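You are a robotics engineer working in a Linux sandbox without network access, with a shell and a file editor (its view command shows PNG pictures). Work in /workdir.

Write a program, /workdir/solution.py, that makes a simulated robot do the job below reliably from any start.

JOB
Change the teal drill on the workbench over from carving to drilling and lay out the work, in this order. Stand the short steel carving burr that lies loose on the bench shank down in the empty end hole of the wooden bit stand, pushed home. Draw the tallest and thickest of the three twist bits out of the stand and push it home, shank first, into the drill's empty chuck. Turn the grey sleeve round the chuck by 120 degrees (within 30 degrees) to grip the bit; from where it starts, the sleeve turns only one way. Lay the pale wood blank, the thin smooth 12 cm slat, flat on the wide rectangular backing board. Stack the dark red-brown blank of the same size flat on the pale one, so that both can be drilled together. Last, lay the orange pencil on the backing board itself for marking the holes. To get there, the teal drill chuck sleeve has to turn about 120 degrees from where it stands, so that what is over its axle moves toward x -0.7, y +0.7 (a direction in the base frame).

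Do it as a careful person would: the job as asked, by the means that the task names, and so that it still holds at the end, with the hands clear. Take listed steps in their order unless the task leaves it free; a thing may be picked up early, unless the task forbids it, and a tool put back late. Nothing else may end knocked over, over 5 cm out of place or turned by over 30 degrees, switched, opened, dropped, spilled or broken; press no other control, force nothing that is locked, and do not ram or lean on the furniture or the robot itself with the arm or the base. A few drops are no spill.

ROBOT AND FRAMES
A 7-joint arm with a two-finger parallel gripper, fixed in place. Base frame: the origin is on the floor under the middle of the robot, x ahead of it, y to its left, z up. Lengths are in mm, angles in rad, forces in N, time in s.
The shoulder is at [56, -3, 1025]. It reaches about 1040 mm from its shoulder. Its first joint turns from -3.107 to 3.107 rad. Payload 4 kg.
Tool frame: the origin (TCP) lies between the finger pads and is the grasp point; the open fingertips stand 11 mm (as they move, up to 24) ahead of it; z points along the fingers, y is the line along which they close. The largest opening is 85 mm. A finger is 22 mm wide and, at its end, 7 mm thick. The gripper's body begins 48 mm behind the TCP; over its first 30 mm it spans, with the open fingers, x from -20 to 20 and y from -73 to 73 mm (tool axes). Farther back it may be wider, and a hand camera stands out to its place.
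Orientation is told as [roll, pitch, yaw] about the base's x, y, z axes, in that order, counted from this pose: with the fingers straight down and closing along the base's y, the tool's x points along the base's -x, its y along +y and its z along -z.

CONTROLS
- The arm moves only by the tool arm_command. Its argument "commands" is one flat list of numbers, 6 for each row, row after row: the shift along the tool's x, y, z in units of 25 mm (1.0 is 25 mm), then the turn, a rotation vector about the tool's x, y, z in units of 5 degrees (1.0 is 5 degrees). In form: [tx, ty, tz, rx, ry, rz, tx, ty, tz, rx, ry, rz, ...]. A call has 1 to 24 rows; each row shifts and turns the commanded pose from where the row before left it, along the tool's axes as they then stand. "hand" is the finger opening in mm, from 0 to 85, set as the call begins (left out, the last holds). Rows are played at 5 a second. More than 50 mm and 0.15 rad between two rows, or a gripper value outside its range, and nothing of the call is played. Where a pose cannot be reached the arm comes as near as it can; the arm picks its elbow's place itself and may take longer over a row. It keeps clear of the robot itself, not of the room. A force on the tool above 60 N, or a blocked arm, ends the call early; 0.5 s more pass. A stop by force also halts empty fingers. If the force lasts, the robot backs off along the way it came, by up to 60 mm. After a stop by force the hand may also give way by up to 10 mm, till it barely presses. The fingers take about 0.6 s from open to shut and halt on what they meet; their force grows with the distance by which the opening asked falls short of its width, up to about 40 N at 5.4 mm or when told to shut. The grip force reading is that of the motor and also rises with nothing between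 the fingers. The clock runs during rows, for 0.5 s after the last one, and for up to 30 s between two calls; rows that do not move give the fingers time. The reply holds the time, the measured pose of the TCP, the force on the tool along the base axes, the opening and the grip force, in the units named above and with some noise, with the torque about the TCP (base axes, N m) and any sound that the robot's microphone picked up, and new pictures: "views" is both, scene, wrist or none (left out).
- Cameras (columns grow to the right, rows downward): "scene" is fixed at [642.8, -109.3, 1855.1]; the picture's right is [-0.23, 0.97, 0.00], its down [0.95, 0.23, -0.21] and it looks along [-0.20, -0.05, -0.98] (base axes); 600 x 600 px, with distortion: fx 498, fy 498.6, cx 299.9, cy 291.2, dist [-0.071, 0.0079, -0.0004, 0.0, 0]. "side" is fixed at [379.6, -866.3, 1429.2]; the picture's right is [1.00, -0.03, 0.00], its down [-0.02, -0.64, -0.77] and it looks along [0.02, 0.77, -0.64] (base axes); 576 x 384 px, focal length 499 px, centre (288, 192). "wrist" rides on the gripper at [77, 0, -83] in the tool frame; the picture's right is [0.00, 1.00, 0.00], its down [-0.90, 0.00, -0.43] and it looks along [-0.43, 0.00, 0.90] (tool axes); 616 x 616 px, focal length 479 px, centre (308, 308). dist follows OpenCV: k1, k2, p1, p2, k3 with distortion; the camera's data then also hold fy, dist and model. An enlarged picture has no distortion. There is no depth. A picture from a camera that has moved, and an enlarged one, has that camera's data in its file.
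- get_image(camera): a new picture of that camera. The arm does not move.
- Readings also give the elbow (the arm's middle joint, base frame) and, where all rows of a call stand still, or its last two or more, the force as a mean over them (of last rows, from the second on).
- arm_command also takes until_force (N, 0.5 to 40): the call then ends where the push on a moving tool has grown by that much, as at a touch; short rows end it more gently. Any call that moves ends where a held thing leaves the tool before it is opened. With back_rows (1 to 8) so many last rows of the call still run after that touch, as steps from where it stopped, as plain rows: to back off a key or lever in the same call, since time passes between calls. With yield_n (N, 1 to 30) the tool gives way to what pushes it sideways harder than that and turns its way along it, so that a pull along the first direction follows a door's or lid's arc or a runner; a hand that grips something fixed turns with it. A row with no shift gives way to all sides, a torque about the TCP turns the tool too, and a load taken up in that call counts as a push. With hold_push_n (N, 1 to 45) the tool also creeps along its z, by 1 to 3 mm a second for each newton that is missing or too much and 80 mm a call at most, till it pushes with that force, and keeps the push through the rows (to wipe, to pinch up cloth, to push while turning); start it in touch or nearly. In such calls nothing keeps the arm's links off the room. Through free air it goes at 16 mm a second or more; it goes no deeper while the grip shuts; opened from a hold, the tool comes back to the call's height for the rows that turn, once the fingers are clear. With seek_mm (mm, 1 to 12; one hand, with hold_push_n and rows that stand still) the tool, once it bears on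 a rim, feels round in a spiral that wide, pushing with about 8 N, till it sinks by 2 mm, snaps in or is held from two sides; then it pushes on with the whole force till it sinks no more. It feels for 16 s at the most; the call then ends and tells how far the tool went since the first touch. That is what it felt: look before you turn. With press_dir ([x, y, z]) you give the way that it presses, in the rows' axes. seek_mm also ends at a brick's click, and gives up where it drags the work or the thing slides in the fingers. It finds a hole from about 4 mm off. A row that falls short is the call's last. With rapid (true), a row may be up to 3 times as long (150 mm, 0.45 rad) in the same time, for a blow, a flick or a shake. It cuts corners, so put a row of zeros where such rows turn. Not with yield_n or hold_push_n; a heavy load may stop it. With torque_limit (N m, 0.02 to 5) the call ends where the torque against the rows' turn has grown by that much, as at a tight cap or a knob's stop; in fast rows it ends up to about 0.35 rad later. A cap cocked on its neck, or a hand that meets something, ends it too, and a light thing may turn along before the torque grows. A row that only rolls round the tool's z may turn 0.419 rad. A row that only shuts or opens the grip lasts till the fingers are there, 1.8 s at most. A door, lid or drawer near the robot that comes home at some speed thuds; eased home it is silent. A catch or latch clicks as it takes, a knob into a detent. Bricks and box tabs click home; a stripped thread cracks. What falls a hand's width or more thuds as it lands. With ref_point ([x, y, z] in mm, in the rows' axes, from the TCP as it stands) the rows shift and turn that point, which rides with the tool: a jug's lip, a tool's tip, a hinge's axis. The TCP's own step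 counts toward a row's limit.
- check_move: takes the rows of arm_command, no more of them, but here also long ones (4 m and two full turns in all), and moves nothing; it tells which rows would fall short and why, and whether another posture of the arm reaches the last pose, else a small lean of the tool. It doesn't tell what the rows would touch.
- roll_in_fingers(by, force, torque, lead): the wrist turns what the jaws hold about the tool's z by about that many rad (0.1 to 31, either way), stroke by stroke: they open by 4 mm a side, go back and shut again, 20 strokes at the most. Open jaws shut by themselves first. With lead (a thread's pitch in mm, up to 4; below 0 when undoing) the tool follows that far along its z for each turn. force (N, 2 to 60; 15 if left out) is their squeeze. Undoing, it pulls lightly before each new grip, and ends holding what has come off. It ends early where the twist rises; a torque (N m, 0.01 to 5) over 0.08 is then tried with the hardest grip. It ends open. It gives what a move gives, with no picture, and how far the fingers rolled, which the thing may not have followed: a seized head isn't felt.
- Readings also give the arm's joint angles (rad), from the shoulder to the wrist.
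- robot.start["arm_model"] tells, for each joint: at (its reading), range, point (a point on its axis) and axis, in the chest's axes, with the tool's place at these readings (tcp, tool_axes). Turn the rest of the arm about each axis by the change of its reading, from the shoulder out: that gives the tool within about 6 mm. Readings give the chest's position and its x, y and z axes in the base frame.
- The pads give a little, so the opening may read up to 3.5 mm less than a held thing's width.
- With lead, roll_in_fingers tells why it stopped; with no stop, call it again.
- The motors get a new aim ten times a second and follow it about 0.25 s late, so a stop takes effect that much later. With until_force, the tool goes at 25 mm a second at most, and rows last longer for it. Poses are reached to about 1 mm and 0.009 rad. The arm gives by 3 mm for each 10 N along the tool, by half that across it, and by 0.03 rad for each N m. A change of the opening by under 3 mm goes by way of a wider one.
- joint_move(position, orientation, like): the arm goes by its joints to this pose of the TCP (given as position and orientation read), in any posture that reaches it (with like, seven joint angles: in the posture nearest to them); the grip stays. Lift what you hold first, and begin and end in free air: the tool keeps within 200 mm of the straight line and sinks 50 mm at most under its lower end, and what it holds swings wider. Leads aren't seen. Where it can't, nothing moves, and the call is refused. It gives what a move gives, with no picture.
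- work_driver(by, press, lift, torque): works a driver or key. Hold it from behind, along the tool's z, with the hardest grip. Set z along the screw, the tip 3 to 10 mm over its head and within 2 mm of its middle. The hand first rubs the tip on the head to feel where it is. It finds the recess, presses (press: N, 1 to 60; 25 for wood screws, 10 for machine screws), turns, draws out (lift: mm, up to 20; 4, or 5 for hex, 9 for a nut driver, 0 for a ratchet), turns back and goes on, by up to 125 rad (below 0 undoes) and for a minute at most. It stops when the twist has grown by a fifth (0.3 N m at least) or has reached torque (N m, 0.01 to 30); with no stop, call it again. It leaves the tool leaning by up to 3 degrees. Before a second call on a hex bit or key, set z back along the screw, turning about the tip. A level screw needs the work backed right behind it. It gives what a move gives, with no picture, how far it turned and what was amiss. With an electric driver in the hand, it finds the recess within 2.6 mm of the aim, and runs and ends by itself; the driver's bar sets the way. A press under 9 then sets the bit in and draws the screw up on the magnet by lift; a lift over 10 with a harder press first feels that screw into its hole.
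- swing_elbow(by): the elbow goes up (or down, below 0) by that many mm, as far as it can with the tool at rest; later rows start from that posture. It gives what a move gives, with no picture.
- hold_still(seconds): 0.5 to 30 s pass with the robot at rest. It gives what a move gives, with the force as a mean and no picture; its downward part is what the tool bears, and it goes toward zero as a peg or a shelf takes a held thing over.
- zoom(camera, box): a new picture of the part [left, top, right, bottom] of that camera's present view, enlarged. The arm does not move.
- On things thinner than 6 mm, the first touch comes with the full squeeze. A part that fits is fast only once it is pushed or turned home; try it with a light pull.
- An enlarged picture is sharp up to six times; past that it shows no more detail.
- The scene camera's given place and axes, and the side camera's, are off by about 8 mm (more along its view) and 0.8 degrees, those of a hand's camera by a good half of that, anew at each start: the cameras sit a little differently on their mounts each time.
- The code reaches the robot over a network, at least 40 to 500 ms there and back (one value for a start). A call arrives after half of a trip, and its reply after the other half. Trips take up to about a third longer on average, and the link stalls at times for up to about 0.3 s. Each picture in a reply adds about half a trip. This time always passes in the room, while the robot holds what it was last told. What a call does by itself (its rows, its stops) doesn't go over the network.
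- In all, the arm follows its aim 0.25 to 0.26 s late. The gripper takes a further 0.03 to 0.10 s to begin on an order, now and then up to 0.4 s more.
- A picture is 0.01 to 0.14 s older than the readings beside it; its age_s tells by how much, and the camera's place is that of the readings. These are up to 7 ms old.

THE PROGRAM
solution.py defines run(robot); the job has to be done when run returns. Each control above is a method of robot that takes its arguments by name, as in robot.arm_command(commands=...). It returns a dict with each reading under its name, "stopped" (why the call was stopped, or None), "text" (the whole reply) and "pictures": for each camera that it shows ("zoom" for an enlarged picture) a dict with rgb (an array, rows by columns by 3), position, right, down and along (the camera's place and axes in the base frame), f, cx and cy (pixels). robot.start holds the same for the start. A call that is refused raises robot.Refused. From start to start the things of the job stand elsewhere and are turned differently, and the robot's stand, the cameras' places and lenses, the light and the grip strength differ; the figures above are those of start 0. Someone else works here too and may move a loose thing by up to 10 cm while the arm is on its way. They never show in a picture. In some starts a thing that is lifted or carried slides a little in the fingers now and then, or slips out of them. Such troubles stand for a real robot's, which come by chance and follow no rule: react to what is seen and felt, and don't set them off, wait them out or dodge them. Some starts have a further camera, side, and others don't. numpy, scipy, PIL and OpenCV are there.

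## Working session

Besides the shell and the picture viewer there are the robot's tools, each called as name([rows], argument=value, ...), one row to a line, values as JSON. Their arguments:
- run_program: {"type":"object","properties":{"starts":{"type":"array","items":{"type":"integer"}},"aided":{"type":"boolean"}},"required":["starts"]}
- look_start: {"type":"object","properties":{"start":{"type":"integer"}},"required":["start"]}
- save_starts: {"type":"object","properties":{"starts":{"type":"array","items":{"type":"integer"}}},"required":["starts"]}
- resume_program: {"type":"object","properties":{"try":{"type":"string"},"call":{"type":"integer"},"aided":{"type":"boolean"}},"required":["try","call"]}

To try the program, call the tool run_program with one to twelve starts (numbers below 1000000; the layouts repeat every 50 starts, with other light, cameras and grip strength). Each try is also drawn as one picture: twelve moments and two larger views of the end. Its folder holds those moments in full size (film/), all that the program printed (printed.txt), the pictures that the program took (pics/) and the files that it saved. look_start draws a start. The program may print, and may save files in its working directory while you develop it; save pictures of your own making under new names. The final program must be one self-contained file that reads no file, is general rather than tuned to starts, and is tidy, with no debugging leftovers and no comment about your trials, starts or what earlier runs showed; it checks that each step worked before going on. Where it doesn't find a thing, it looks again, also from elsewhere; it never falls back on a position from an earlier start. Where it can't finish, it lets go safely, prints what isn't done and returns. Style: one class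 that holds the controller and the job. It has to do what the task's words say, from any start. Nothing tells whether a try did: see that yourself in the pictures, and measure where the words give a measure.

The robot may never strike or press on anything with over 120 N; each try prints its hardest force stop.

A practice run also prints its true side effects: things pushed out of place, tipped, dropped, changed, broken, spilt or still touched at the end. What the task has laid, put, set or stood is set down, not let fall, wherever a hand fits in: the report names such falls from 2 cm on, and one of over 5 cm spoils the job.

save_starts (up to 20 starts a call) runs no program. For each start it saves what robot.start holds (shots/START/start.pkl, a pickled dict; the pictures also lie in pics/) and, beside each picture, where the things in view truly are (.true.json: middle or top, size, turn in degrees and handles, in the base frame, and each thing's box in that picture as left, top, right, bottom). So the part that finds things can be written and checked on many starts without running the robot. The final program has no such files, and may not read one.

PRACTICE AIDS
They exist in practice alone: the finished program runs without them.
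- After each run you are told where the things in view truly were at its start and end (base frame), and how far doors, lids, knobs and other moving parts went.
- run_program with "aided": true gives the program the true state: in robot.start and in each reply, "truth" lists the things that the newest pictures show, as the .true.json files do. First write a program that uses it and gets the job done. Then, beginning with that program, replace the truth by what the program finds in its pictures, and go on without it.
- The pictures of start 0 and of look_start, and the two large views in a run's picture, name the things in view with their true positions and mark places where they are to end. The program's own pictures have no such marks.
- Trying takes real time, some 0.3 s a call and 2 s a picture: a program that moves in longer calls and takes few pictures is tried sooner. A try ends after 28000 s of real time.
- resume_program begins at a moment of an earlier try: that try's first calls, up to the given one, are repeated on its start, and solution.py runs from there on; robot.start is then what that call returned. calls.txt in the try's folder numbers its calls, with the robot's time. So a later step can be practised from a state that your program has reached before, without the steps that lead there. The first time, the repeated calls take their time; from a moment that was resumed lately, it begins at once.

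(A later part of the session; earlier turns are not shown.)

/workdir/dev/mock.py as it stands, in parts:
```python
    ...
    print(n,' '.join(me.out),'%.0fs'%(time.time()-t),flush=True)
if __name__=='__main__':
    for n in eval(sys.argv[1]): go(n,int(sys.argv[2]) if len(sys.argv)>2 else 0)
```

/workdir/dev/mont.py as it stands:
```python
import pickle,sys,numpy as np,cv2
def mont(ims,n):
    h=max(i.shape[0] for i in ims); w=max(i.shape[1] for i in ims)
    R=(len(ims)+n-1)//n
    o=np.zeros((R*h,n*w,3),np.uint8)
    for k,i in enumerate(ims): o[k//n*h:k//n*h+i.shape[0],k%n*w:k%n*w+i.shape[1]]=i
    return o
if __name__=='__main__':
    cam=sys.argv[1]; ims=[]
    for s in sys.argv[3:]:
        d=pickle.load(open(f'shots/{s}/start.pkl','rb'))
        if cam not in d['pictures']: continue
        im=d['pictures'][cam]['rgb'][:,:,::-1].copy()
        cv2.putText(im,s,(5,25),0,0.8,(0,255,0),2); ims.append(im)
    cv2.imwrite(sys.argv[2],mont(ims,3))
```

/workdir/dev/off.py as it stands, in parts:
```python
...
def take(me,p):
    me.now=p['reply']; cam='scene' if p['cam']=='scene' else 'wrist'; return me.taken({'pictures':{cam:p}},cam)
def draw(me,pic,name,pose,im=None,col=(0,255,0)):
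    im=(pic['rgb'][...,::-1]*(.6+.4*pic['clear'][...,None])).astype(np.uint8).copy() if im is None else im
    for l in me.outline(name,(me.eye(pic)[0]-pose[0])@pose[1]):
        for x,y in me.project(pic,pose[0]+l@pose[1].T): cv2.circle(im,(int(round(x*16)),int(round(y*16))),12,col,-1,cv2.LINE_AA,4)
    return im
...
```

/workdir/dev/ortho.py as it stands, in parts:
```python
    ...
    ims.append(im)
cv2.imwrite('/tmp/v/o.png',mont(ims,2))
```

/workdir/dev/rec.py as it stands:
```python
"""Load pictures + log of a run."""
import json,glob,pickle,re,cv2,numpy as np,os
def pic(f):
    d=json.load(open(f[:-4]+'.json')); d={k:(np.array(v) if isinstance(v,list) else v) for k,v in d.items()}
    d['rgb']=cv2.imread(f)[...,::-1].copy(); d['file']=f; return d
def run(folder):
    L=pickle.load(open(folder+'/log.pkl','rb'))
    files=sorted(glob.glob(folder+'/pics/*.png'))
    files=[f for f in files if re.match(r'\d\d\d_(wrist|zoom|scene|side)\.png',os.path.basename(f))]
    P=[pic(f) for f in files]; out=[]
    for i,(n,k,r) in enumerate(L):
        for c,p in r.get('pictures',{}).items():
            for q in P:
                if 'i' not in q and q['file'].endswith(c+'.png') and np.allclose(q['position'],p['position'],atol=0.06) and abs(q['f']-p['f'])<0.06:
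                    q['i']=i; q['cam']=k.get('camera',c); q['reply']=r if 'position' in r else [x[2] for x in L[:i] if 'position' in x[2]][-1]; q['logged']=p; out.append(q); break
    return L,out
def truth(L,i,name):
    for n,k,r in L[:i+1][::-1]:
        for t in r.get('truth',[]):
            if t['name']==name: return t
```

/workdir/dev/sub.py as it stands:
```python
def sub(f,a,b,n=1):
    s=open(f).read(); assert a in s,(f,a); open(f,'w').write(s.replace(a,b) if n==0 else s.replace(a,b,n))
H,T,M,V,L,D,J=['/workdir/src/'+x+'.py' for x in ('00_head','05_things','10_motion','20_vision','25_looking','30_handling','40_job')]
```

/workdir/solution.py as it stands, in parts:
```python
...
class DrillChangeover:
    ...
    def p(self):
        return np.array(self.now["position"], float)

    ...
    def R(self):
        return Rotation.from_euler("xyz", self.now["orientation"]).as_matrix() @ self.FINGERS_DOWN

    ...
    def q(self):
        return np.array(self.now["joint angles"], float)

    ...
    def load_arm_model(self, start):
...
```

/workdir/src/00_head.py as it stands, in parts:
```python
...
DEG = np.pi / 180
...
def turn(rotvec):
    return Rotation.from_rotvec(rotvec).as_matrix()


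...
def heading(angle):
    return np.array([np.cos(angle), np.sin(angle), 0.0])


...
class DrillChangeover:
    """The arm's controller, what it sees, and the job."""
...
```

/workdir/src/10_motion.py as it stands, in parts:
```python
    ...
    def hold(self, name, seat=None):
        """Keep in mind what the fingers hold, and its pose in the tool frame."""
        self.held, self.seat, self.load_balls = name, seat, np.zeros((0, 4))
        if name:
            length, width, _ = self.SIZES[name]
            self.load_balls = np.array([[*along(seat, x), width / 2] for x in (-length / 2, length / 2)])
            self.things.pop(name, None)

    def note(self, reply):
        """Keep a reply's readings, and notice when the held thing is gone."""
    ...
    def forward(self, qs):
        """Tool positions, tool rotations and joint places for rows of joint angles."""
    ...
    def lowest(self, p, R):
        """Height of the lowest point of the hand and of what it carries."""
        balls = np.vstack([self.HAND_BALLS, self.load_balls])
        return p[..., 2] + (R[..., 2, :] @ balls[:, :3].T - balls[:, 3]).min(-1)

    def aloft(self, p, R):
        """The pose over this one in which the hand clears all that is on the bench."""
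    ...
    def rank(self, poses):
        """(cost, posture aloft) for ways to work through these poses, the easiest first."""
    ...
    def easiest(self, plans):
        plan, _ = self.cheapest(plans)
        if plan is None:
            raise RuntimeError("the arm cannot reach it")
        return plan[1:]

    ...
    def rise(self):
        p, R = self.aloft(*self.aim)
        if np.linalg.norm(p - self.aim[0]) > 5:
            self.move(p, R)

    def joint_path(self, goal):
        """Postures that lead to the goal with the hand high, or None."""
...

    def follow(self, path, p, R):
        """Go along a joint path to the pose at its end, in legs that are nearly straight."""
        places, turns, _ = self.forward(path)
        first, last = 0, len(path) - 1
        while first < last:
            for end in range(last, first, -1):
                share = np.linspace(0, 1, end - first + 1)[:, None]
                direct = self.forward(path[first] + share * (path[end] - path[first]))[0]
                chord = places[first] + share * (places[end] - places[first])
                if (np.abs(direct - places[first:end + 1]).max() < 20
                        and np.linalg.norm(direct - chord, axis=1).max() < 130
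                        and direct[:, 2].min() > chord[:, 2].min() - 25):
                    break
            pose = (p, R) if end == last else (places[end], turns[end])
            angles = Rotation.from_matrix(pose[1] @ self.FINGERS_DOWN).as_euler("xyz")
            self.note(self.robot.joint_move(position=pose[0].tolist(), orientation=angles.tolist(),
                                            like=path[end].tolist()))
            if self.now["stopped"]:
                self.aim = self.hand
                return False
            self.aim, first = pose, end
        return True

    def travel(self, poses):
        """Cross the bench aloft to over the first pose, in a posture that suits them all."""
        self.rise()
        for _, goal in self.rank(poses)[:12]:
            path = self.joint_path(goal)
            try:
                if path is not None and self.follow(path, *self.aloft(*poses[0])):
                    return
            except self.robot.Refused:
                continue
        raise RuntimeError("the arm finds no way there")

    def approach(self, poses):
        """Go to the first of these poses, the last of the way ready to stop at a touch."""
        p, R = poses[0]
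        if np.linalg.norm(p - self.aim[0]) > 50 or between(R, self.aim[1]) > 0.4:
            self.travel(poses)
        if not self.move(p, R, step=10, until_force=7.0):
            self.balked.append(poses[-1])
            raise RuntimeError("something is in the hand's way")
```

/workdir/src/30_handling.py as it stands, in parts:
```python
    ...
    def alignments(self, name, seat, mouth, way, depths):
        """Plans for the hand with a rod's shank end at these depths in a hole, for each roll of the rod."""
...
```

```bash
cd /workdir/dev && cat > t2.py <<'EOF'
from off import *
L=pickle.load(open('../runs/010_start4/log.pkl','rb'))
class B:
    start=L[0][2]
    class Refused(Exception): pass
    def joint_move(s,**k):
        print('leg',np.array(k['position']),np.array(k['orientation']),np.array(k['like'])); raise s.Refused()
me=DrillChangeover(B()); me.now=L[139][2]; me.aim=me.hand; me.bench=801
tilt=turn(Y*130*DEG); me.hold('bit',(Z*12-tilt[:,0]*35,tilt))
way=heading(0); mouth=np.array([662,604,835.])
poses,=me.easiest(me.alignments('bit',me.seat,mouth,way,(-22,0,43)))
print(me.q,me.p,poses[0][0],me.aloft(*poses[0])[0])
for c,g in me.rank(poses)[:3]:
    path=me.joint_path(g); print(c,g); p,R,J=me.forward(path); print(np.c_[path,p,me.lowest(p,R)][::5])
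try: me.travel(poses)
except Exception as e: print(e)
EOF
python3 t2.py
```

```text
[1.16 0.58 0.22 1.26 0.53 0.93 1.99] [ 526.   479.6 1057.7] [546.81 604.67 842.68] [546.81 604.67 989.25]
0.8451472742855713 [ 1.19  1.03 -0.    0.72  0.89  1.22 -1.39]
[[   1.16    0.58    0.22    1.26    0.53    0.93    1.99  526.45  479.31 1058.36  962.14]
 [   1.17    0.64    0.19    1.19    0.57    0.97    1.56  530.26  498.66 1052.04  958.28]
 [   1.17    0.69    0.16    1.12    0.62    1.      1.14  533.55  517.34 1045.    958.33]
 [   1.17    0.75    0.14    1.05    0.66    1.04    0.72  536.36  535.18 1037.26  961.93]
 [   1.18    0.8     0.11    0.99    0.71    1.08    0.3   538.76  551.98 1028.86  968.03]
 [   1.18    0.86    0.08    0.92    0.75    1.11   -0.13  540.82  567.56 1019.8   970.05]
 [   1.18    0.92    0.05    0.85    0.8     1.15   -0.55  542.61  581.73 1010.12  964.48]
 [   1.19    0.97    0.03    0.78    0.85    1.19   -0.97  544.2   594.33  999.85  961.69]
 [   1.19    1.03   -0.      0.72    0.89    1.22   -1.39  545.66  605.16  988.99  960.74]]
0.8625761191657786 [ 1.25  1.03  0.2   0.72  0.71  1.17 -1.34]
[[   1.16    0.58    0.22    1.26    0.53    0.93    1.99  526.45  479.31 1058.36  962.14]
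 [   1.17    0.64    0.22    1.19    0.55    0.96    1.57  532.39  496.85 1051.93  958.28]
 [   1.18    0.69    0.21    1.12    0.57    0.99    1.15  537.35  514.1  1044.74  958.37]
 [   1.19    0.75    0.21    1.05    0.6     1.02    0.74  541.33  530.97 1036.8   961.91]
 [   1.21    0.81    0.21    0.99    0.62    1.05    0.32  544.3   547.36 1028.13  967.75]
 [   1.22    0.86    0.21    0.92    0.64    1.08   -0.09  546.28  563.18 1018.77  969.25]
 [   1.23    0.92    0.2     0.85    0.67    1.11   -0.51  547.26  578.33 1008.75  963.38]
 [   1.24    0.98    0.2     0.78    0.69    1.14   -0.93  547.25  592.72  998.1   960.12]
 [   1.25    1.03    0.2     0.72    0.71    1.17   -1.34  546.27  606.26  986.85  958.59]]
0.8858777373500694 [ 1.13  1.03 -0.2   0.72  1.06  1.28 -1.44]
[[   1.16    0.58    0.22    1.26    0.53    0.93    1.99  526.45  479.31 1058.36  962.14]
 [   1.16    0.64    0.17    1.19    0.59    0.97    1.56  527.98  500.32 1051.3   957.4 ]
 [   1.15    0.69    0.11    1.12    0.66    1.02    1.13  529.5   520.36 1043.88  956.77]
 [   1.15    0.75    0.06    1.05    0.73    1.06    0.7   531.11  539.15 1036.11  960.1 ]
 [   1.15    0.81    0.01    0.99    0.79    1.11    0.28  532.95  556.41 1027.98  966.45]
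 [   1.14    0.86   -0.04    0.92    0.86    1.15   -0.15  535.15  571.83 1019.48  969.5 ]
 [   1.14    0.92   -0.09    0.85    0.93    1.19   -0.58  537.88  585.09 1010.55  964.61]
 [   1.13    0.98   -0.15    0.78    1.      1.24   -1.01  541.25  595.89 1001.13  962.77]
 [   1.13    1.03   -0.2     0.72    1.06    1.28   -1.44  545.37  603.94  991.14  962.89]]
leg [546.81 604.67 989.25] [ 0.14  0.87 -3.04] [ 1.19  1.03 -0.    0.72  0.89  1.22 -1.39]
leg [546.81 604.67 989.25] [ 0.14  0.87 -3.04] [ 1.25  1.03  0.2   0.72  0.71  1.17 -1.34]
leg [546.81 604.67 989.25] [ 0.14  0.87 -3.04] [ 1.13  1.03 -0.2   0.72  1.06  1.28 -1.44]
leg [546.81 604.67 989.25] [ 0.14  0.87 -3.04] [ 1.31  1.05  0.39  0.72  0.53  1.13 -1.28]
leg [546.81 604.67 989.25] [ 0.14  0.87 -3.04] [ 1.07  1.05 -0.39  0.72  1.23  1.34 -1.47]
leg [546.81 604.67 989.25] [ 0.14  0.87 -3.04] [ 1.36  1.07  0.59  0.72  0.34  1.1  -1.21]
leg [546.81 604.67 989.25] [ 0.14  0.87 -3.04] [ 1.02  1.07 -0.59  0.72  1.4   1.41 -1.48]
leg [546.81 604.67 989.25] [ 0.14  0.87 -3.04] [ 1.41  1.11  0.77  0.72  0.14  1.09 -1.13]
leg [546.81 604.67 989.25] [ 0.14  0.87 -3.04] [ 0.97  1.11 -0.77  0.72  1.56  1.48 -1.49]
leg [546.81 604.67 989.25] [ 0.14  0.87 -3.04] [ 1.44  1.15  0.96  0.72 -0.05  1.08 -1.05]
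leg [546.81 604.67 989.25] [ 0.14  0.87 -3.04] [ 0.93  1.15 -0.96  0.72  1.72  1.55 -1.49]
leg [546.81 604.67 989.25] [ 0.14  0.87 -3.04] [ 1.47  1.19  1.13  0.72 -0.25  1.09 -0.98]
the arm finds no way there
```

```bash
cd /workdir/dev && cat > t1.py <<'EOF'

def run(robot):
    s=DrillChangeover.__new__(DrillChangeover); s.robot=robot; s.now=robot.start; s.load_arm_model(robot.start); s.aim=s.hand; s.bench=801; s.hold(None); s.balked=[]
    np.set_printoptions(precision=2,suppress=True,linewidth=200)
    def tryq(tag,q):
        (p,),(R,),_=s.forward(q[None]); a=Rotation.from_matrix(R@s.FINGERS_DOWN).as_euler('xyz')
        try: s.now=robot.joint_move(position=p.tolist(),orientation=a.tolist(),like=q.tolist()); print(tag,'ok',s.q,s.p); return True
        except robot.Refused as e: print(tag,'refused',p,e)
    q0=s.q; g=np.array([1.19,1.03,0,.72,.89,1.22,-1.39])
    for f in (1,.9,.75,.5):
        if tryq(f,q0+f*(g-q0)):
            tryq('rest',g); tryq('back',q0) or (tryq('half back',(q0+g)/2), tryq('back',q0))
EOF
cd /workdir; cat src/*.py dev/t1.py > solution.py; cd dev; python3 - <<'EOF'
import pickle,numpy as np,glob
for f in glob.glob('../runs/010_*/log.pkl'):
    L=pickle.load(open(f,'rb')); q=None; m=[]
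    for n,k,r in L:
        if n=='joint_move': m.append((np.abs(np.array(r['joint angles'])-q).max().round(2),r['joint angles'][3]))
        if 'joint angles' in r: q=np.array(r['joint angles'])
    print(f,sorted(m)[-4:],min(x[1] for x in m))
EOF
```

```text
../runs/010_start6/log.pkl [(np.float64(1.49), 0.665), (np.float64(1.57), 1.028), (np.float64(1.76), 1.03), (np.float64(2.36), 1.332)] 0.496
../runs/010_start4/log.pkl [(np.float64(1.54), 0.757), (np.float64(1.85), 0.73), (np.float64(3.19), 0.497), (np.float64(4.91), 0.867)] 0.497
../runs/010_start3/log.pkl [(np.float64(2.57), 0.497), (np.float64(2.59), 1.007), (np.float64(4.02), 0.773), (np.float64(4.04), 0.716)] 0.497
../runs/010_start0/log.pkl [(np.float64(1.77), 1.196), (np.float64(2.48), 1.429), (np.float64(2.58), 0.852), (np.float64(2.71), 0.857)] 0.489
```

resume_program(try="010_start4", call=139)

```text
start 4: the program ran to its end; ended at 333 s after 12 calls; force stops 0; side effects: bit is still touched; picture: runs/012_start4/film.png
truly, at the start (base frame, mm): carving burr middle [660.0, 404.0, 803.0], turned -152.0 degrees; fourth stand hole top [562.0, 480.0, 808.0], turned 90.0 degrees; thick drill bit middle [534.0, 480.0, 857.0], turned 0.0 degrees; teal drill chuck mouth top [696.0, 604.0, 835.0], turned -91.0 degrees; teal drill chuck sleeve middle [709.0, 604.0, 835.0], turned to 0.0 degrees (shut 0.0, open 240.0); pale wood blank middle [311.0, 436.0, 809.0], turned -37.0 degrees; backing board top [250.0, 610.0, 822.0], turned 90.0 degrees; dark wood blank middle [87.0, 448.0, 809.0], turned 86.0 degrees; orange pencil middle [19.0, 585.0, 803.0], turned -73.0 degrees; thin drill bit middle [478.0, 480.0, 847.0], turned 0.0 degrees; backing board middle [250.0,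 610.0, 811.0], turned 0.0 degrees; medium drill bit middle [506.0, 480.0, 852.0], turned 0.0 degrees
truly, at the end (base frame, mm): carving burr middle [563.0, 481.0, 834.0], turned 116.0 degrees; fourth stand hole top [563.0, 480.0, 808.0], turned 90.0 degrees; thick drill bit middle [533.0, 480.0, 1012.0], turned 0.0 degrees; teal drill chuck mouth top [696.0, 604.0, 835.0], turned -91.0 degrees; teal drill chuck sleeve middle [709.0, 604.0, 835.0], turned to 0.0 degrees (shut 0.0, open 240.0); pale wood blank middle [311.0, 436.0, 809.0], turned -37.0 degrees; backing board top [250.0, 610.0, 822.0], turned 90.0 degrees; dark wood blank middle [87.0, 448.0, 809.0], turned 86.0 degrees; orange pencil middle [19.0, 585.0, 803.0], turned -73.0 degrees; wooden bit stand middle [521.0, 480.0, 817.0], turned 0.0 degrees; teal drill chuck middle [699.0, 604.0, 835.0], turned to 0.0 degrees (shut 0.0, open 360.0); wood paring middle [490.0, 720.0, 802.0], turned 120.0 degrees; backing board middle [250.0, 610.0, 811.0], turned 0.0 degrees; teal drill middle [847.0, 680.0, 827.0], turned -180.0 degrees
truly, parts that move: teal drill chuck sleeve turns from 0 (shut) to 240 (open) degrees: 0 at the start, 0 to 0 on the way, 0 at the end; teal drill chuck turns from 0 (shut) to 360 (open) degrees: 0 at the start, 0 to 0 on the way, 0 at the end
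1 refused [544.54 605.7  985.96] it found no way there; nothing moved
0.9 refused [543.11 597.26 994.76] it found no way there; nothing moved
0.75 ok [ 1.2   0.92  0.1   0.84  0.75  1.14 -0.52] [ 541.   582.5 1007.4]
rest ok [ 1.2   1.03  0.04  0.72  0.85  1.21 -1.38] [544.1 605.5 986.2]
back refused [ 525.6   479.73 1056.76] it found no way there; nothing moved
half back ok [1.18 0.81 0.11 0.98 0.71 1.09 0.3 ] [ 536.9  552.3 1027.3]
back ok [1.15 0.59 0.18 1.24 0.55 0.95 1.97] [ 526.   480.1 1056.7]
0.5 ok [1.19 0.81 0.13 0.98 0.69 1.08 0.31] [ 536.9  552.7 1026.1]
rest ok [ 1.2   1.03  0.02  0.73  0.88  1.21 -1.39] [544.6 605.6 985.9]
back refused [ 525.6   479.73 1056.76] it found no way there; nothing moved
half back ok [1.18 0.81 0.11 0.98 0.7  1.08 0.31] [ 537.   552.4 1026.2]
back ok [1.16 0.58 0.21 1.25 0.53 0.94 1.98] [ 525.5  480.  1056.1]
```

```bash
cd /workdir/dev && python3 - <<'EOF'
from sub import *
s=open(M).read(); a=s.index('    def follow(self'); b=s.index('    def approach(self')
s=s[:a]+'''    def follow(self, path, p, R):
        """Go along a joint path to the pose at its end, in legs that are nearly straight."""
        places, turns, _ = self.forward(path)
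        first, last = 0, len(path) - 1
        farthest = last
        while first < last:
            for end in range(farthest, first, -1):
                share = np.linspace(0, 1, end - first + 1)[:, None]
                direct = self.forward(path[first] + share * (path[end] - path[first]))[0]
                chord = places[first] + share * (places[end] - places[first])
                if (np.abs(direct - places[first:end + 1]).max() < 20
                        and np.linalg.norm(direct - chord, axis=1).max() < 130
                        and direct[:, 2].min() > chord[:, 2].min() - 25):
                    break
            pose = (p, R) if end == last else (places[end], turns[end])
            angles = Rotation.from_matrix(pose[1] @ self.FINGERS_DOWN).as_euler("xyz")
            try:
                self.note(self.robot.joint_move(position=pose[0].tolist(), orientation=angles.tolist(),
                                                like=path[end].tolist()))
            except self.robot.Refused:
                if end - first < 3:
                    return False
                farthest = (first + end) // 2
                continue
            if self.now["stopped"]:
                self.aim = self.hand
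                return False
            self.aim, first, farthest = pose, end, last
        return True

    def travel(self, poses):
        """Cross the bench aloft to over the first pose, in a posture that suits them all."""
        self.rise()
        for _, goal in self.rank(poses)[:8]:
            path = self.joint_path(goal)
            if path is not None and self.follow(path, *self.aloft(*poses[0])):
                return
        self.balked.append(poses[-1])
        raise RuntimeError("the arm finds no way there")

'''+s[b:]
open(M,'w').write(s)
EOF
cd ../runs; for s in 3 4 6; do echo "== $s"; grep -E '^(FOUND|MEAS|WATCH|LOAD|INS|CAL|SETB|  stub)' 010_start$s/diag.txt | cut -c1-120 | tr '\n' '|' | sed 's/|  stub/,/g' | tr '|' '\n'; done
```

```text
== 3
FOUND stand [ 177.8 -530.4  833.2] [-2.2 -0.7 -0.8] (#4)
FOUND drill [ -53.3 -653.6  834.7] [-1.3  1.  -0.3] (#8)
FOUND burr [  37.  -453.2  803.3] [0.7 3.  0.3] (#13)
FOUND stand [ 177.8 -530.3  832.8] [-2.2 -0.7 -1.2] (#17)
CAL [-2.7  1.2 -1.6  0.5  1.2  3.8] 800.7
MEASURED stand [-0.2  0.2 -0.3] (#41), 9.5, 75.5, 65.5, 55.0
FOUND burr [  39.5 -453.6  803.1] [0.4 0.5 0.1] (#53)
WATCH burr [-0.3 -0.1  0. ] (#60)
WATCH burr [-0.6 -0.3  0.2] (#63)
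LOAD burr was [-1.  -0.5  0.3] (#73) 
INSERTED False calls 9 sunk 12.4
FOUND drill [ -51.4 -653.4  834.1] [ 0.6  0.5 -0.9] (#88)
CAL [-2.4  1.3 -1.3  0.4  0.8  3.9] 800.5
MEASURED drill [-0.3  0.2  0.3] (#110), 0.0, 0.0, 0.0, 7.0, 0.0, 31.0, 73.5, 63.5, 51.5
LOAD bit was [ 0.1  0.1 -0.6] (#129) 
INSERTED True calls 16 sunk 34.3
FOUND drill [ -52.7 -653.5  835. ] [-0.7  0.6 -0. ] (#146)
CAL [-3.   1.5 -1.4  0.5  1.4  3.7] 800.8
MEASURED drill [-0.3  0.4  0.8] (#171), 59.0, 58.5, 62.0, 54.5, 61.5
FOUND board [ 449.  -659.4  822.3] [-1.   0.6 11.3] yaw 0.0 tilt 0 (#198)
FOUND pencil [ 530.5 -472.8  804.2] [0.2 0.5 1.2] yaw -0.2 tilt 0 (#203)
FOUND dark blank [ 421.5 -453.7  817.9] [ 0.6 -0.  -0.1] yaw 0.0 tilt 0 (#207)
FOUND pale blank [ 274.7 -421.7  818.1] [0.1 0.4 0.1] yaw -0.2 tilt 0 (#211)
WATCH pale blank [ 0.4  0.3 -0.3] yaw -0.3 tilt 0 (#215)
WATCH pale blank [ 0.5  0.1 -0.7] yaw -0.3 tilt 0 (#217)
LOAD pale blank was [ 0.8  0.1 -1. ] yaw 0.2 tilt 0 (#225) 
FOUND pale blank [ 349.6 -658.6  839.5] [ 0.4 -0.4 -0.5] yaw 0.1 tilt 0 (#233)
FOUND dark blank [ 421.8 -453.8  817.3] [ 0.3 -0.1 -0.7] yaw 0.0 tilt 0 (#237)
WATCH dark blank [ 0.6  0.2 -0.8] yaw 0.1 tilt 0 (#241)
WATCH dark blank [ 0.7  0.4 -0.9] yaw 0.2 tilt 0 (#243)
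LOAD dark blank was [ 0.9 -0.8 -0.8] yaw -0.0 tilt 0 (#253) 
FOUND dark blank [ 349.7 -658.6  856.5] [ 0.3 -0.4 -1.5] yaw 0.1 tilt 0 (#261)
FOUND pencil [ 530.9 -473.2  804. ] [-0.2  0.1  1. ] yaw -0.2 tilt 0 (#266)
WATCH pencil [-0.   0.1  1. ] yaw -0.2 tilt 0 (#270)
WATCH pencil [-0.1  0.2  0.9] yaw -0.2 tilt 0 (#272)
LOAD pencil was [-0.   0.2  0.4] yaw -0.2 tilt 0 (#280) 
FOUND pencil [ 473.4 -659.4  825.7] [ 0.1 -0.7  0.7] yaw -0.2 tilt 0 (#289)
== 4
FOUND stand [522.7 481.3 833.8] [ 2.7  1.1 -0.2] (#4)
FOUND drill [755.  602.2 834.6] [-3.   1.2 -0.4] (#8)
FOUND burr [661.8 402.  803.4] [1.9 1.8 0.4] (#13)
FOUND stand [522.8 478.7 833.7] [ 2.8 -1.6 -0.3] (#17)
CAL [-0.2 -2.   1.9  1.  -1.8 -0.7] 801.0
MEASURED stand [ 0.3 -0.   0.1] (#46), 54.0, 65.5, 74.5, 13.5
FOUND burr [660.7 404.3 803.1] [-0.3  0.6  0.1] (#56)
WATCH burr [-0.8 -0.   0.2] (#61)
WATCH burr [-0.4 -0.2  0.4] (#64)
LOAD burr was [-1.5 -0.  -0.6] (#75) 
INSERTED False calls 13 sunk 11.7
FOUND drill [753.1 604.3 834.1] [-1.1 -0.7 -0.9] (#95)
CAL [-0.5 -1.8  1.4  1.2 -1.6 -0.9] 801.1
MEASURED drill [-0.3  0.2  0.7] (#124), 0.5, 0.5, 0.0, 0.0, 0.0, 54.0, 65.5, 74.5, 29.5
SETBACK chuck_bit the arm finds no way there
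== 6
FOUND stand [ 229.8 -429.8  833. ] [-0.2  0.1 -1. ] (#4)
FOUND drill [  -2.1 -554.1  834.8] [-0.1  0.2 -0.2] (#8)
FOUND burr [  89.5 -353.8  803.1] [0.2 0.5 0.1] (#13)
FOUND stand [ 229.8 -429.9  832.4] [-0.2 -0.  -1.6] (#17)
CAL [ 2.4  1.5  0.6  1.6 -2.6  1.4] 800.8
MEASURED stand [ 0.2 -0.3 -0.2] (#41), 10.5, 75.0, 65.0, 54.5
FOUND burr [  90.5 -354.5  803. ] [-0.5 -0.5 -0. ] (#53)
WATCH burr [-0.5 -0.4  0.2] (#59)
WATCH burr [-1.7 -0.6 -0. ] (#62)
LOAD burr was [-2.2  0.4 -0.2] (#73) 
INSERTED False calls 10 sunk 12.3
FOUND drill [  -1.8 -554.1  834.4] [ 0.2 -0.2 -0.6] (#89)
CAL [ 1.8  2.1  0.5  2.2 -2.1  1.6] 801.0
MEASURED drill [ 0.1 -0.2  1. ] (#113), 0.0, 0.0, 0.0, 1.5, 1.5, 28.0, 74.5, 63.5, 53.5
LOAD bit was [-0.2  0.2 -0.6] (#135) 
INSERTED True calls 15 sunk 34.9
FOUND drill [  -2.1 -554.6  835.8] [-0.1 -0.4  0.8] (#151)
CAL [ 2.2  2.   0.2  2.1 -2.4  1.7] 801.1
MEASURED drill [ 0.5 -0.3  1.6] (#175), 58.5, 59.5, 63.5, 61.0, 55.5
FOUND board [ 500.4 -560.4  822.5] [ 0.4 -0.4 11.5] yaw -0.0 tilt 0 (#208)
FOUND pencil [ 789.  -395.9  804.8] [-13.5   0.1   1.8] yaw -0.3 tilt 0 (#213)
FOUND dark blank [ 465.1 -303.5  817.9] [-0.5 -0.1 -0.1] yaw 0.2 tilt 0 (#217)
FOUND pale blank [ 324.4 -264.5  818.1] [-0.5 -0.2  0.1] yaw -0.3 tilt 0 (#221)
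WATCH pale blank [ 0.  -0.1 -0.3] yaw -0.5 tilt 0 (#225)
WATCH pale blank [ 0.3 -0.2 -0.4] yaw -0.6 tilt 0 (#227)
LOAD pale blank was [ 0.8  0.4 -0.1] yaw 0.2 tilt 0 (#235) 
FOUND pale blank [ 400.  -540.8  839.6] [-0.   0.2 -0.4] yaw 0.3 tilt 0 (#244)
FOUND dark blank [ 465.3 -303.6  817.1] [-0.7 -0.2 -0.9] yaw 0.2 tilt 0 (#248)
WATCH dark blank [ 0.8  0.1 -1.2] yaw 0.2 tilt 0 (#252)
WATCH dark blank [ 1.8 -0.2 -1.6] yaw 0.3 tilt 0 (#254)
LOAD dark blank was [ 1.5 -0.3 -1.7] yaw 0.4 tilt 0 (#263) 
FOUND dark blank [ 398.3 -541.2  856.9] [ 0.3 -0.2 -1.1] yaw 0.0 tilt 0 (#272)
FOUND pencil [ 787.  -392.4  804.7] [17.6  0.2  1.7] yaw -0.5 tilt 0 (#277)
WATCH pencil [17.8  0.   1.6] yaw -0.6 tilt 0 (#281)
WATCH pencil [18.  -0.3  1.6] yaw -0.5 tilt 0 (#283)
LOAD pencil was [18.4 -0.1 -0.1] yaw 0.0 tilt 0 (#294) 
FOUND pencil [ 567.8 -560.7  825.9] [-0.2 -0.7  0.9] yaw 0.0 tilt 0 (#303)
```

View /workdir/runs/010_start0/film.png

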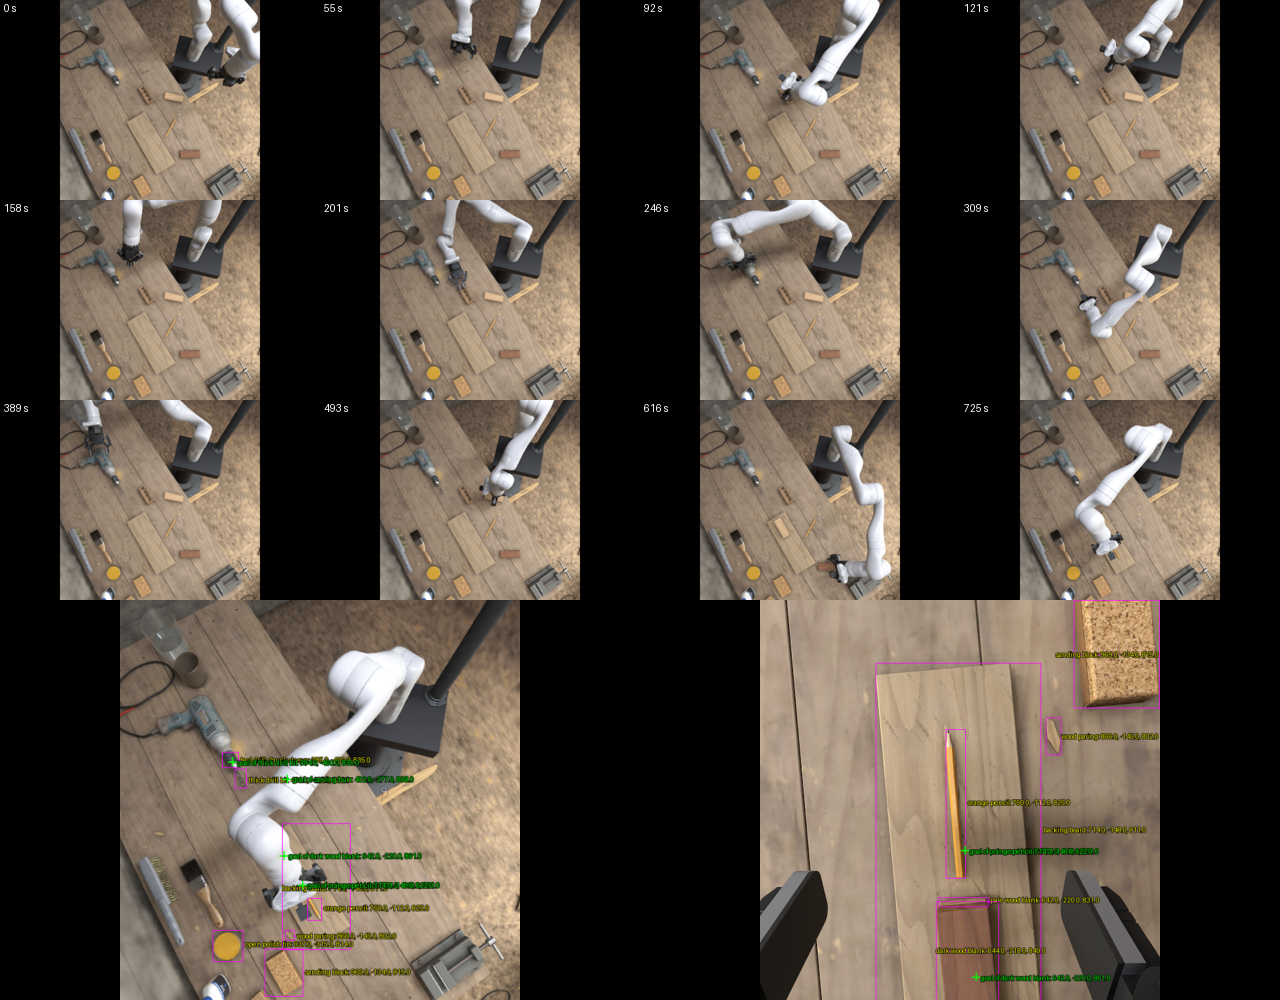

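```bash
cd /workdir/runs; grep -A4 'find pencil' 010_start6/diag.txt | grep -v '^   #' ; grep -v '^   #' 010_start6/diag.txt | grep -A4 'find pencil' | cut -c1-160 | head -12; for s in 0 6; do sed -n '/LOAD bit/,/INSERTED/p' 010_start$s/diag.txt | cut -c1-150; done; cd ../dev; cat > show.py <<'EOF'
"""show.py run name index...: overlay logged fits"""
from off import *
def load(folder):
    L,P=rec.run('/workdir/runs/'+folder); N=pickle.load(open('/workdir/runs/'+folder+'/notes.pkl','rb'))
    class B: start=L[0][2]
    return L,P,N,DrillChangeover(B())
def pic_at(me,P,i):
    p=[q for q in P if q['i']<=i][-1]; return take(me,p)
if __name__=='__main__':
    ims=[]
    for arg in sys.argv[1:]:
        folder,name,idx=arg.split(':'); L,P,N,me=load(folder); F=[n for n in N if n[2]==name]
        for k in eval('[%s]'%idx):
            _,i,_,pose,spread,sc,q,me.mount,me.bench=F[k]; pic=pic_at(me,P,i)
            im=draw(me,pic,name,pose,col=(0,0,255)); im=draw(me,pic,name,q,im); im=cv2.resize(im,(600,600)); cv2.putText(im,'%s #%d %.2f'%(folder,i,sc),(5,20),0,.6,(0,255,255),2); ims.append(im)
    cv2.imwrite('/tmp/v/o.png',mont(ims,min(3,len(ims))))
EOF
python3 show.py 010_start6:pencil:0,3,4
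```

```text
find pencil
  search pencil scene [(1.2, [795.0, -404.0]), (0.4, [927.0, -600.0]), (0.39, [389.0, -492.0]), (0.39, [605.0, -626.0])] 4s
--
find pencil
--
find pencil
  search pencil wrist [(1.05, [570.0, -559.0]), (0.35, [606.0, -630.0]), (0.34, [552.0, -638.0]), (0.33, [492.0, -490.0])] 1s
find pencil
  search pencil scene [(1.2, [795.0, -404.0]), (0.4, [927.0, -600.0]), (0.39, [389.0, -492.0]), (0.39, [605.0, -626.0])] 4s
  search pencil wrist [(0.86, [797.0, -405.0]), (0.39, [680.0, -567.0]), (0.31, [873.0, -598.0]), (0.3, [820.0, -455.0])] 1s
  fit pencil 1 (5, 2, 0.5, 0, 0, 4) 0.54 moved [-1.6  3.3 -0.1] [ 0.   0.  -0.5]
  fit pencil 1 (5, 2, 0.5, 0, 0, 4) 0.82 moved [-12.1  -3.3   0.2] [ 0.   0.  -0.5]
--
find pencil
  search pencil wrist [(0.76, [797.0, -407.0]), (0.37, [679.0, -563.0]), (0.35, [763.0, -598.0]), (0.34, [835.0, -598.0])] 1s
  fit pencil 1 (5, 2, 0.5, 0, 0, 4) 0.75 moved [-14.3  -0.1  -0.1] [0.  0.  0.1]
  fit pencil 1 (5, 2, 0.5, 0, 0, 4) 0.81 moved [ 4.1  0.2 -0.1] [ 0.   0.  -0.2]
FOUND pencil [ 787.  -392.4  804.7] [17.6  0.2  1.7] yaw -0.5 tilt 0 (#277)
--
LOAD bit was [ 0.   0.2 -0.6] (#140) 
   #141 307.3 arm_c {'until_force': 7.0} [500.4, -354.8, 843.7] F[-0.05, 0.02, -0.14] T[-0.02, 0.04, 0.01] w6.2/38.0  
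   #142 308.5 arm_c  [490.5, -363.1, 845.0] F[-0.1, 0.3, -1.1] T[0.03, 0.01, 0.0] w6.2/38.0  
   #143 309.7 arm_c  [491.5, -362.9, 843.4] F[-0.3, -0.4, -0.5] T[0.0, 0.01, 0.02] w6.2/37.8  
   #144 315.4 arm_c {'until_force': 2.5} [476.1, -379.5, 842.3] F[-0.1, 0.0, 1.1] T[-0.1, 0.1, -0.08] w6.2/38.4  
   #145 319.3 arm_c {'until_force': 2.5} [466.0, -389.4, 842.2] F[-0.6, 0.5, 1.3] T[-0.07, 0.1, -0.06] w6.2/38.2 stopped in row 16: the force on the t
   #146 320.9 arm_c  [466.4, -389.2, 841.6] F[-0.42, 0.89, 2.67] T[-0.16, 0.15, -0.08] w6.2/37.4  
   #147 321.9 arm_c  [466.1, -388.5, 841.9] F[0.5, -0.9, 0.6] T[-0.1, 0.09, 0.01] w6.2/37.5  
   #148 325.4 arm_c {'until_force': 3.5} [460.8, -394.3, 843.4] F[0.4, 0.5, 0.3] T[0.01, -0.01, 0.0] w6.2/38.2 stopped in row 14: the force on the too
INSERTED True calls 15 sunk 33.9
LOAD bit was [-0.2  0.2 -0.6] (#135) 
   #136 297.3 arm_c {'until_force': 7.0} [204.1, -554.2, 844.5] F[0.07, 0.24, 0.08] T[0.04, 0.0, 0.0] w5.9/32.7  
   #137 298.5 arm_c  [191.6, -554.6, 844.0] F[0.2, 0.1, -0.1] T[0.03, -0.02, 0.04] w5.9/33.0  
   #138 299.9 arm_c  [191.6, -554.5, 843.9] F[-0.5, 0.4, 0.4] T[0.02, 0.0, 0.02] w5.9/33.1  
   #139 301.2 arm_c  [191.5, -553.0, 843.6] F[-0.2, -0.9, -0.7] T[-0.03, -0.01, -0.03] w5.9/32.8  
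   #140 302.5 arm_c  [190.9, -554.3, 843.4] F[-0.4, -0.3, -0.2] T[0.02, -0.04, -0.02] w5.9/33.3  
   #141 303.9 arm_c  [191.8, -553.8, 843.7] F[1.1, -0.5, 1.0] T[0.01, -0.01, 0.01] w5.9/33.1  
   #142 309.5 arm_c {'until_force': 2.5} [167.4, -553.7, 843.0] F[0.0, -0.5, 0.4] T[-0.03, 0.02, -0.01] w5.9/33.3  
   #143 315.2 arm_c {'until_force': 2.5} [146.5, -553.7, 841.9] F[0.3, -0.5, 0.2] T[-0.02, 0.0, -0.04] w5.9/32.9 stopped in row 23: the force on the t
INSERTED True calls 15 sunk 34.9
```

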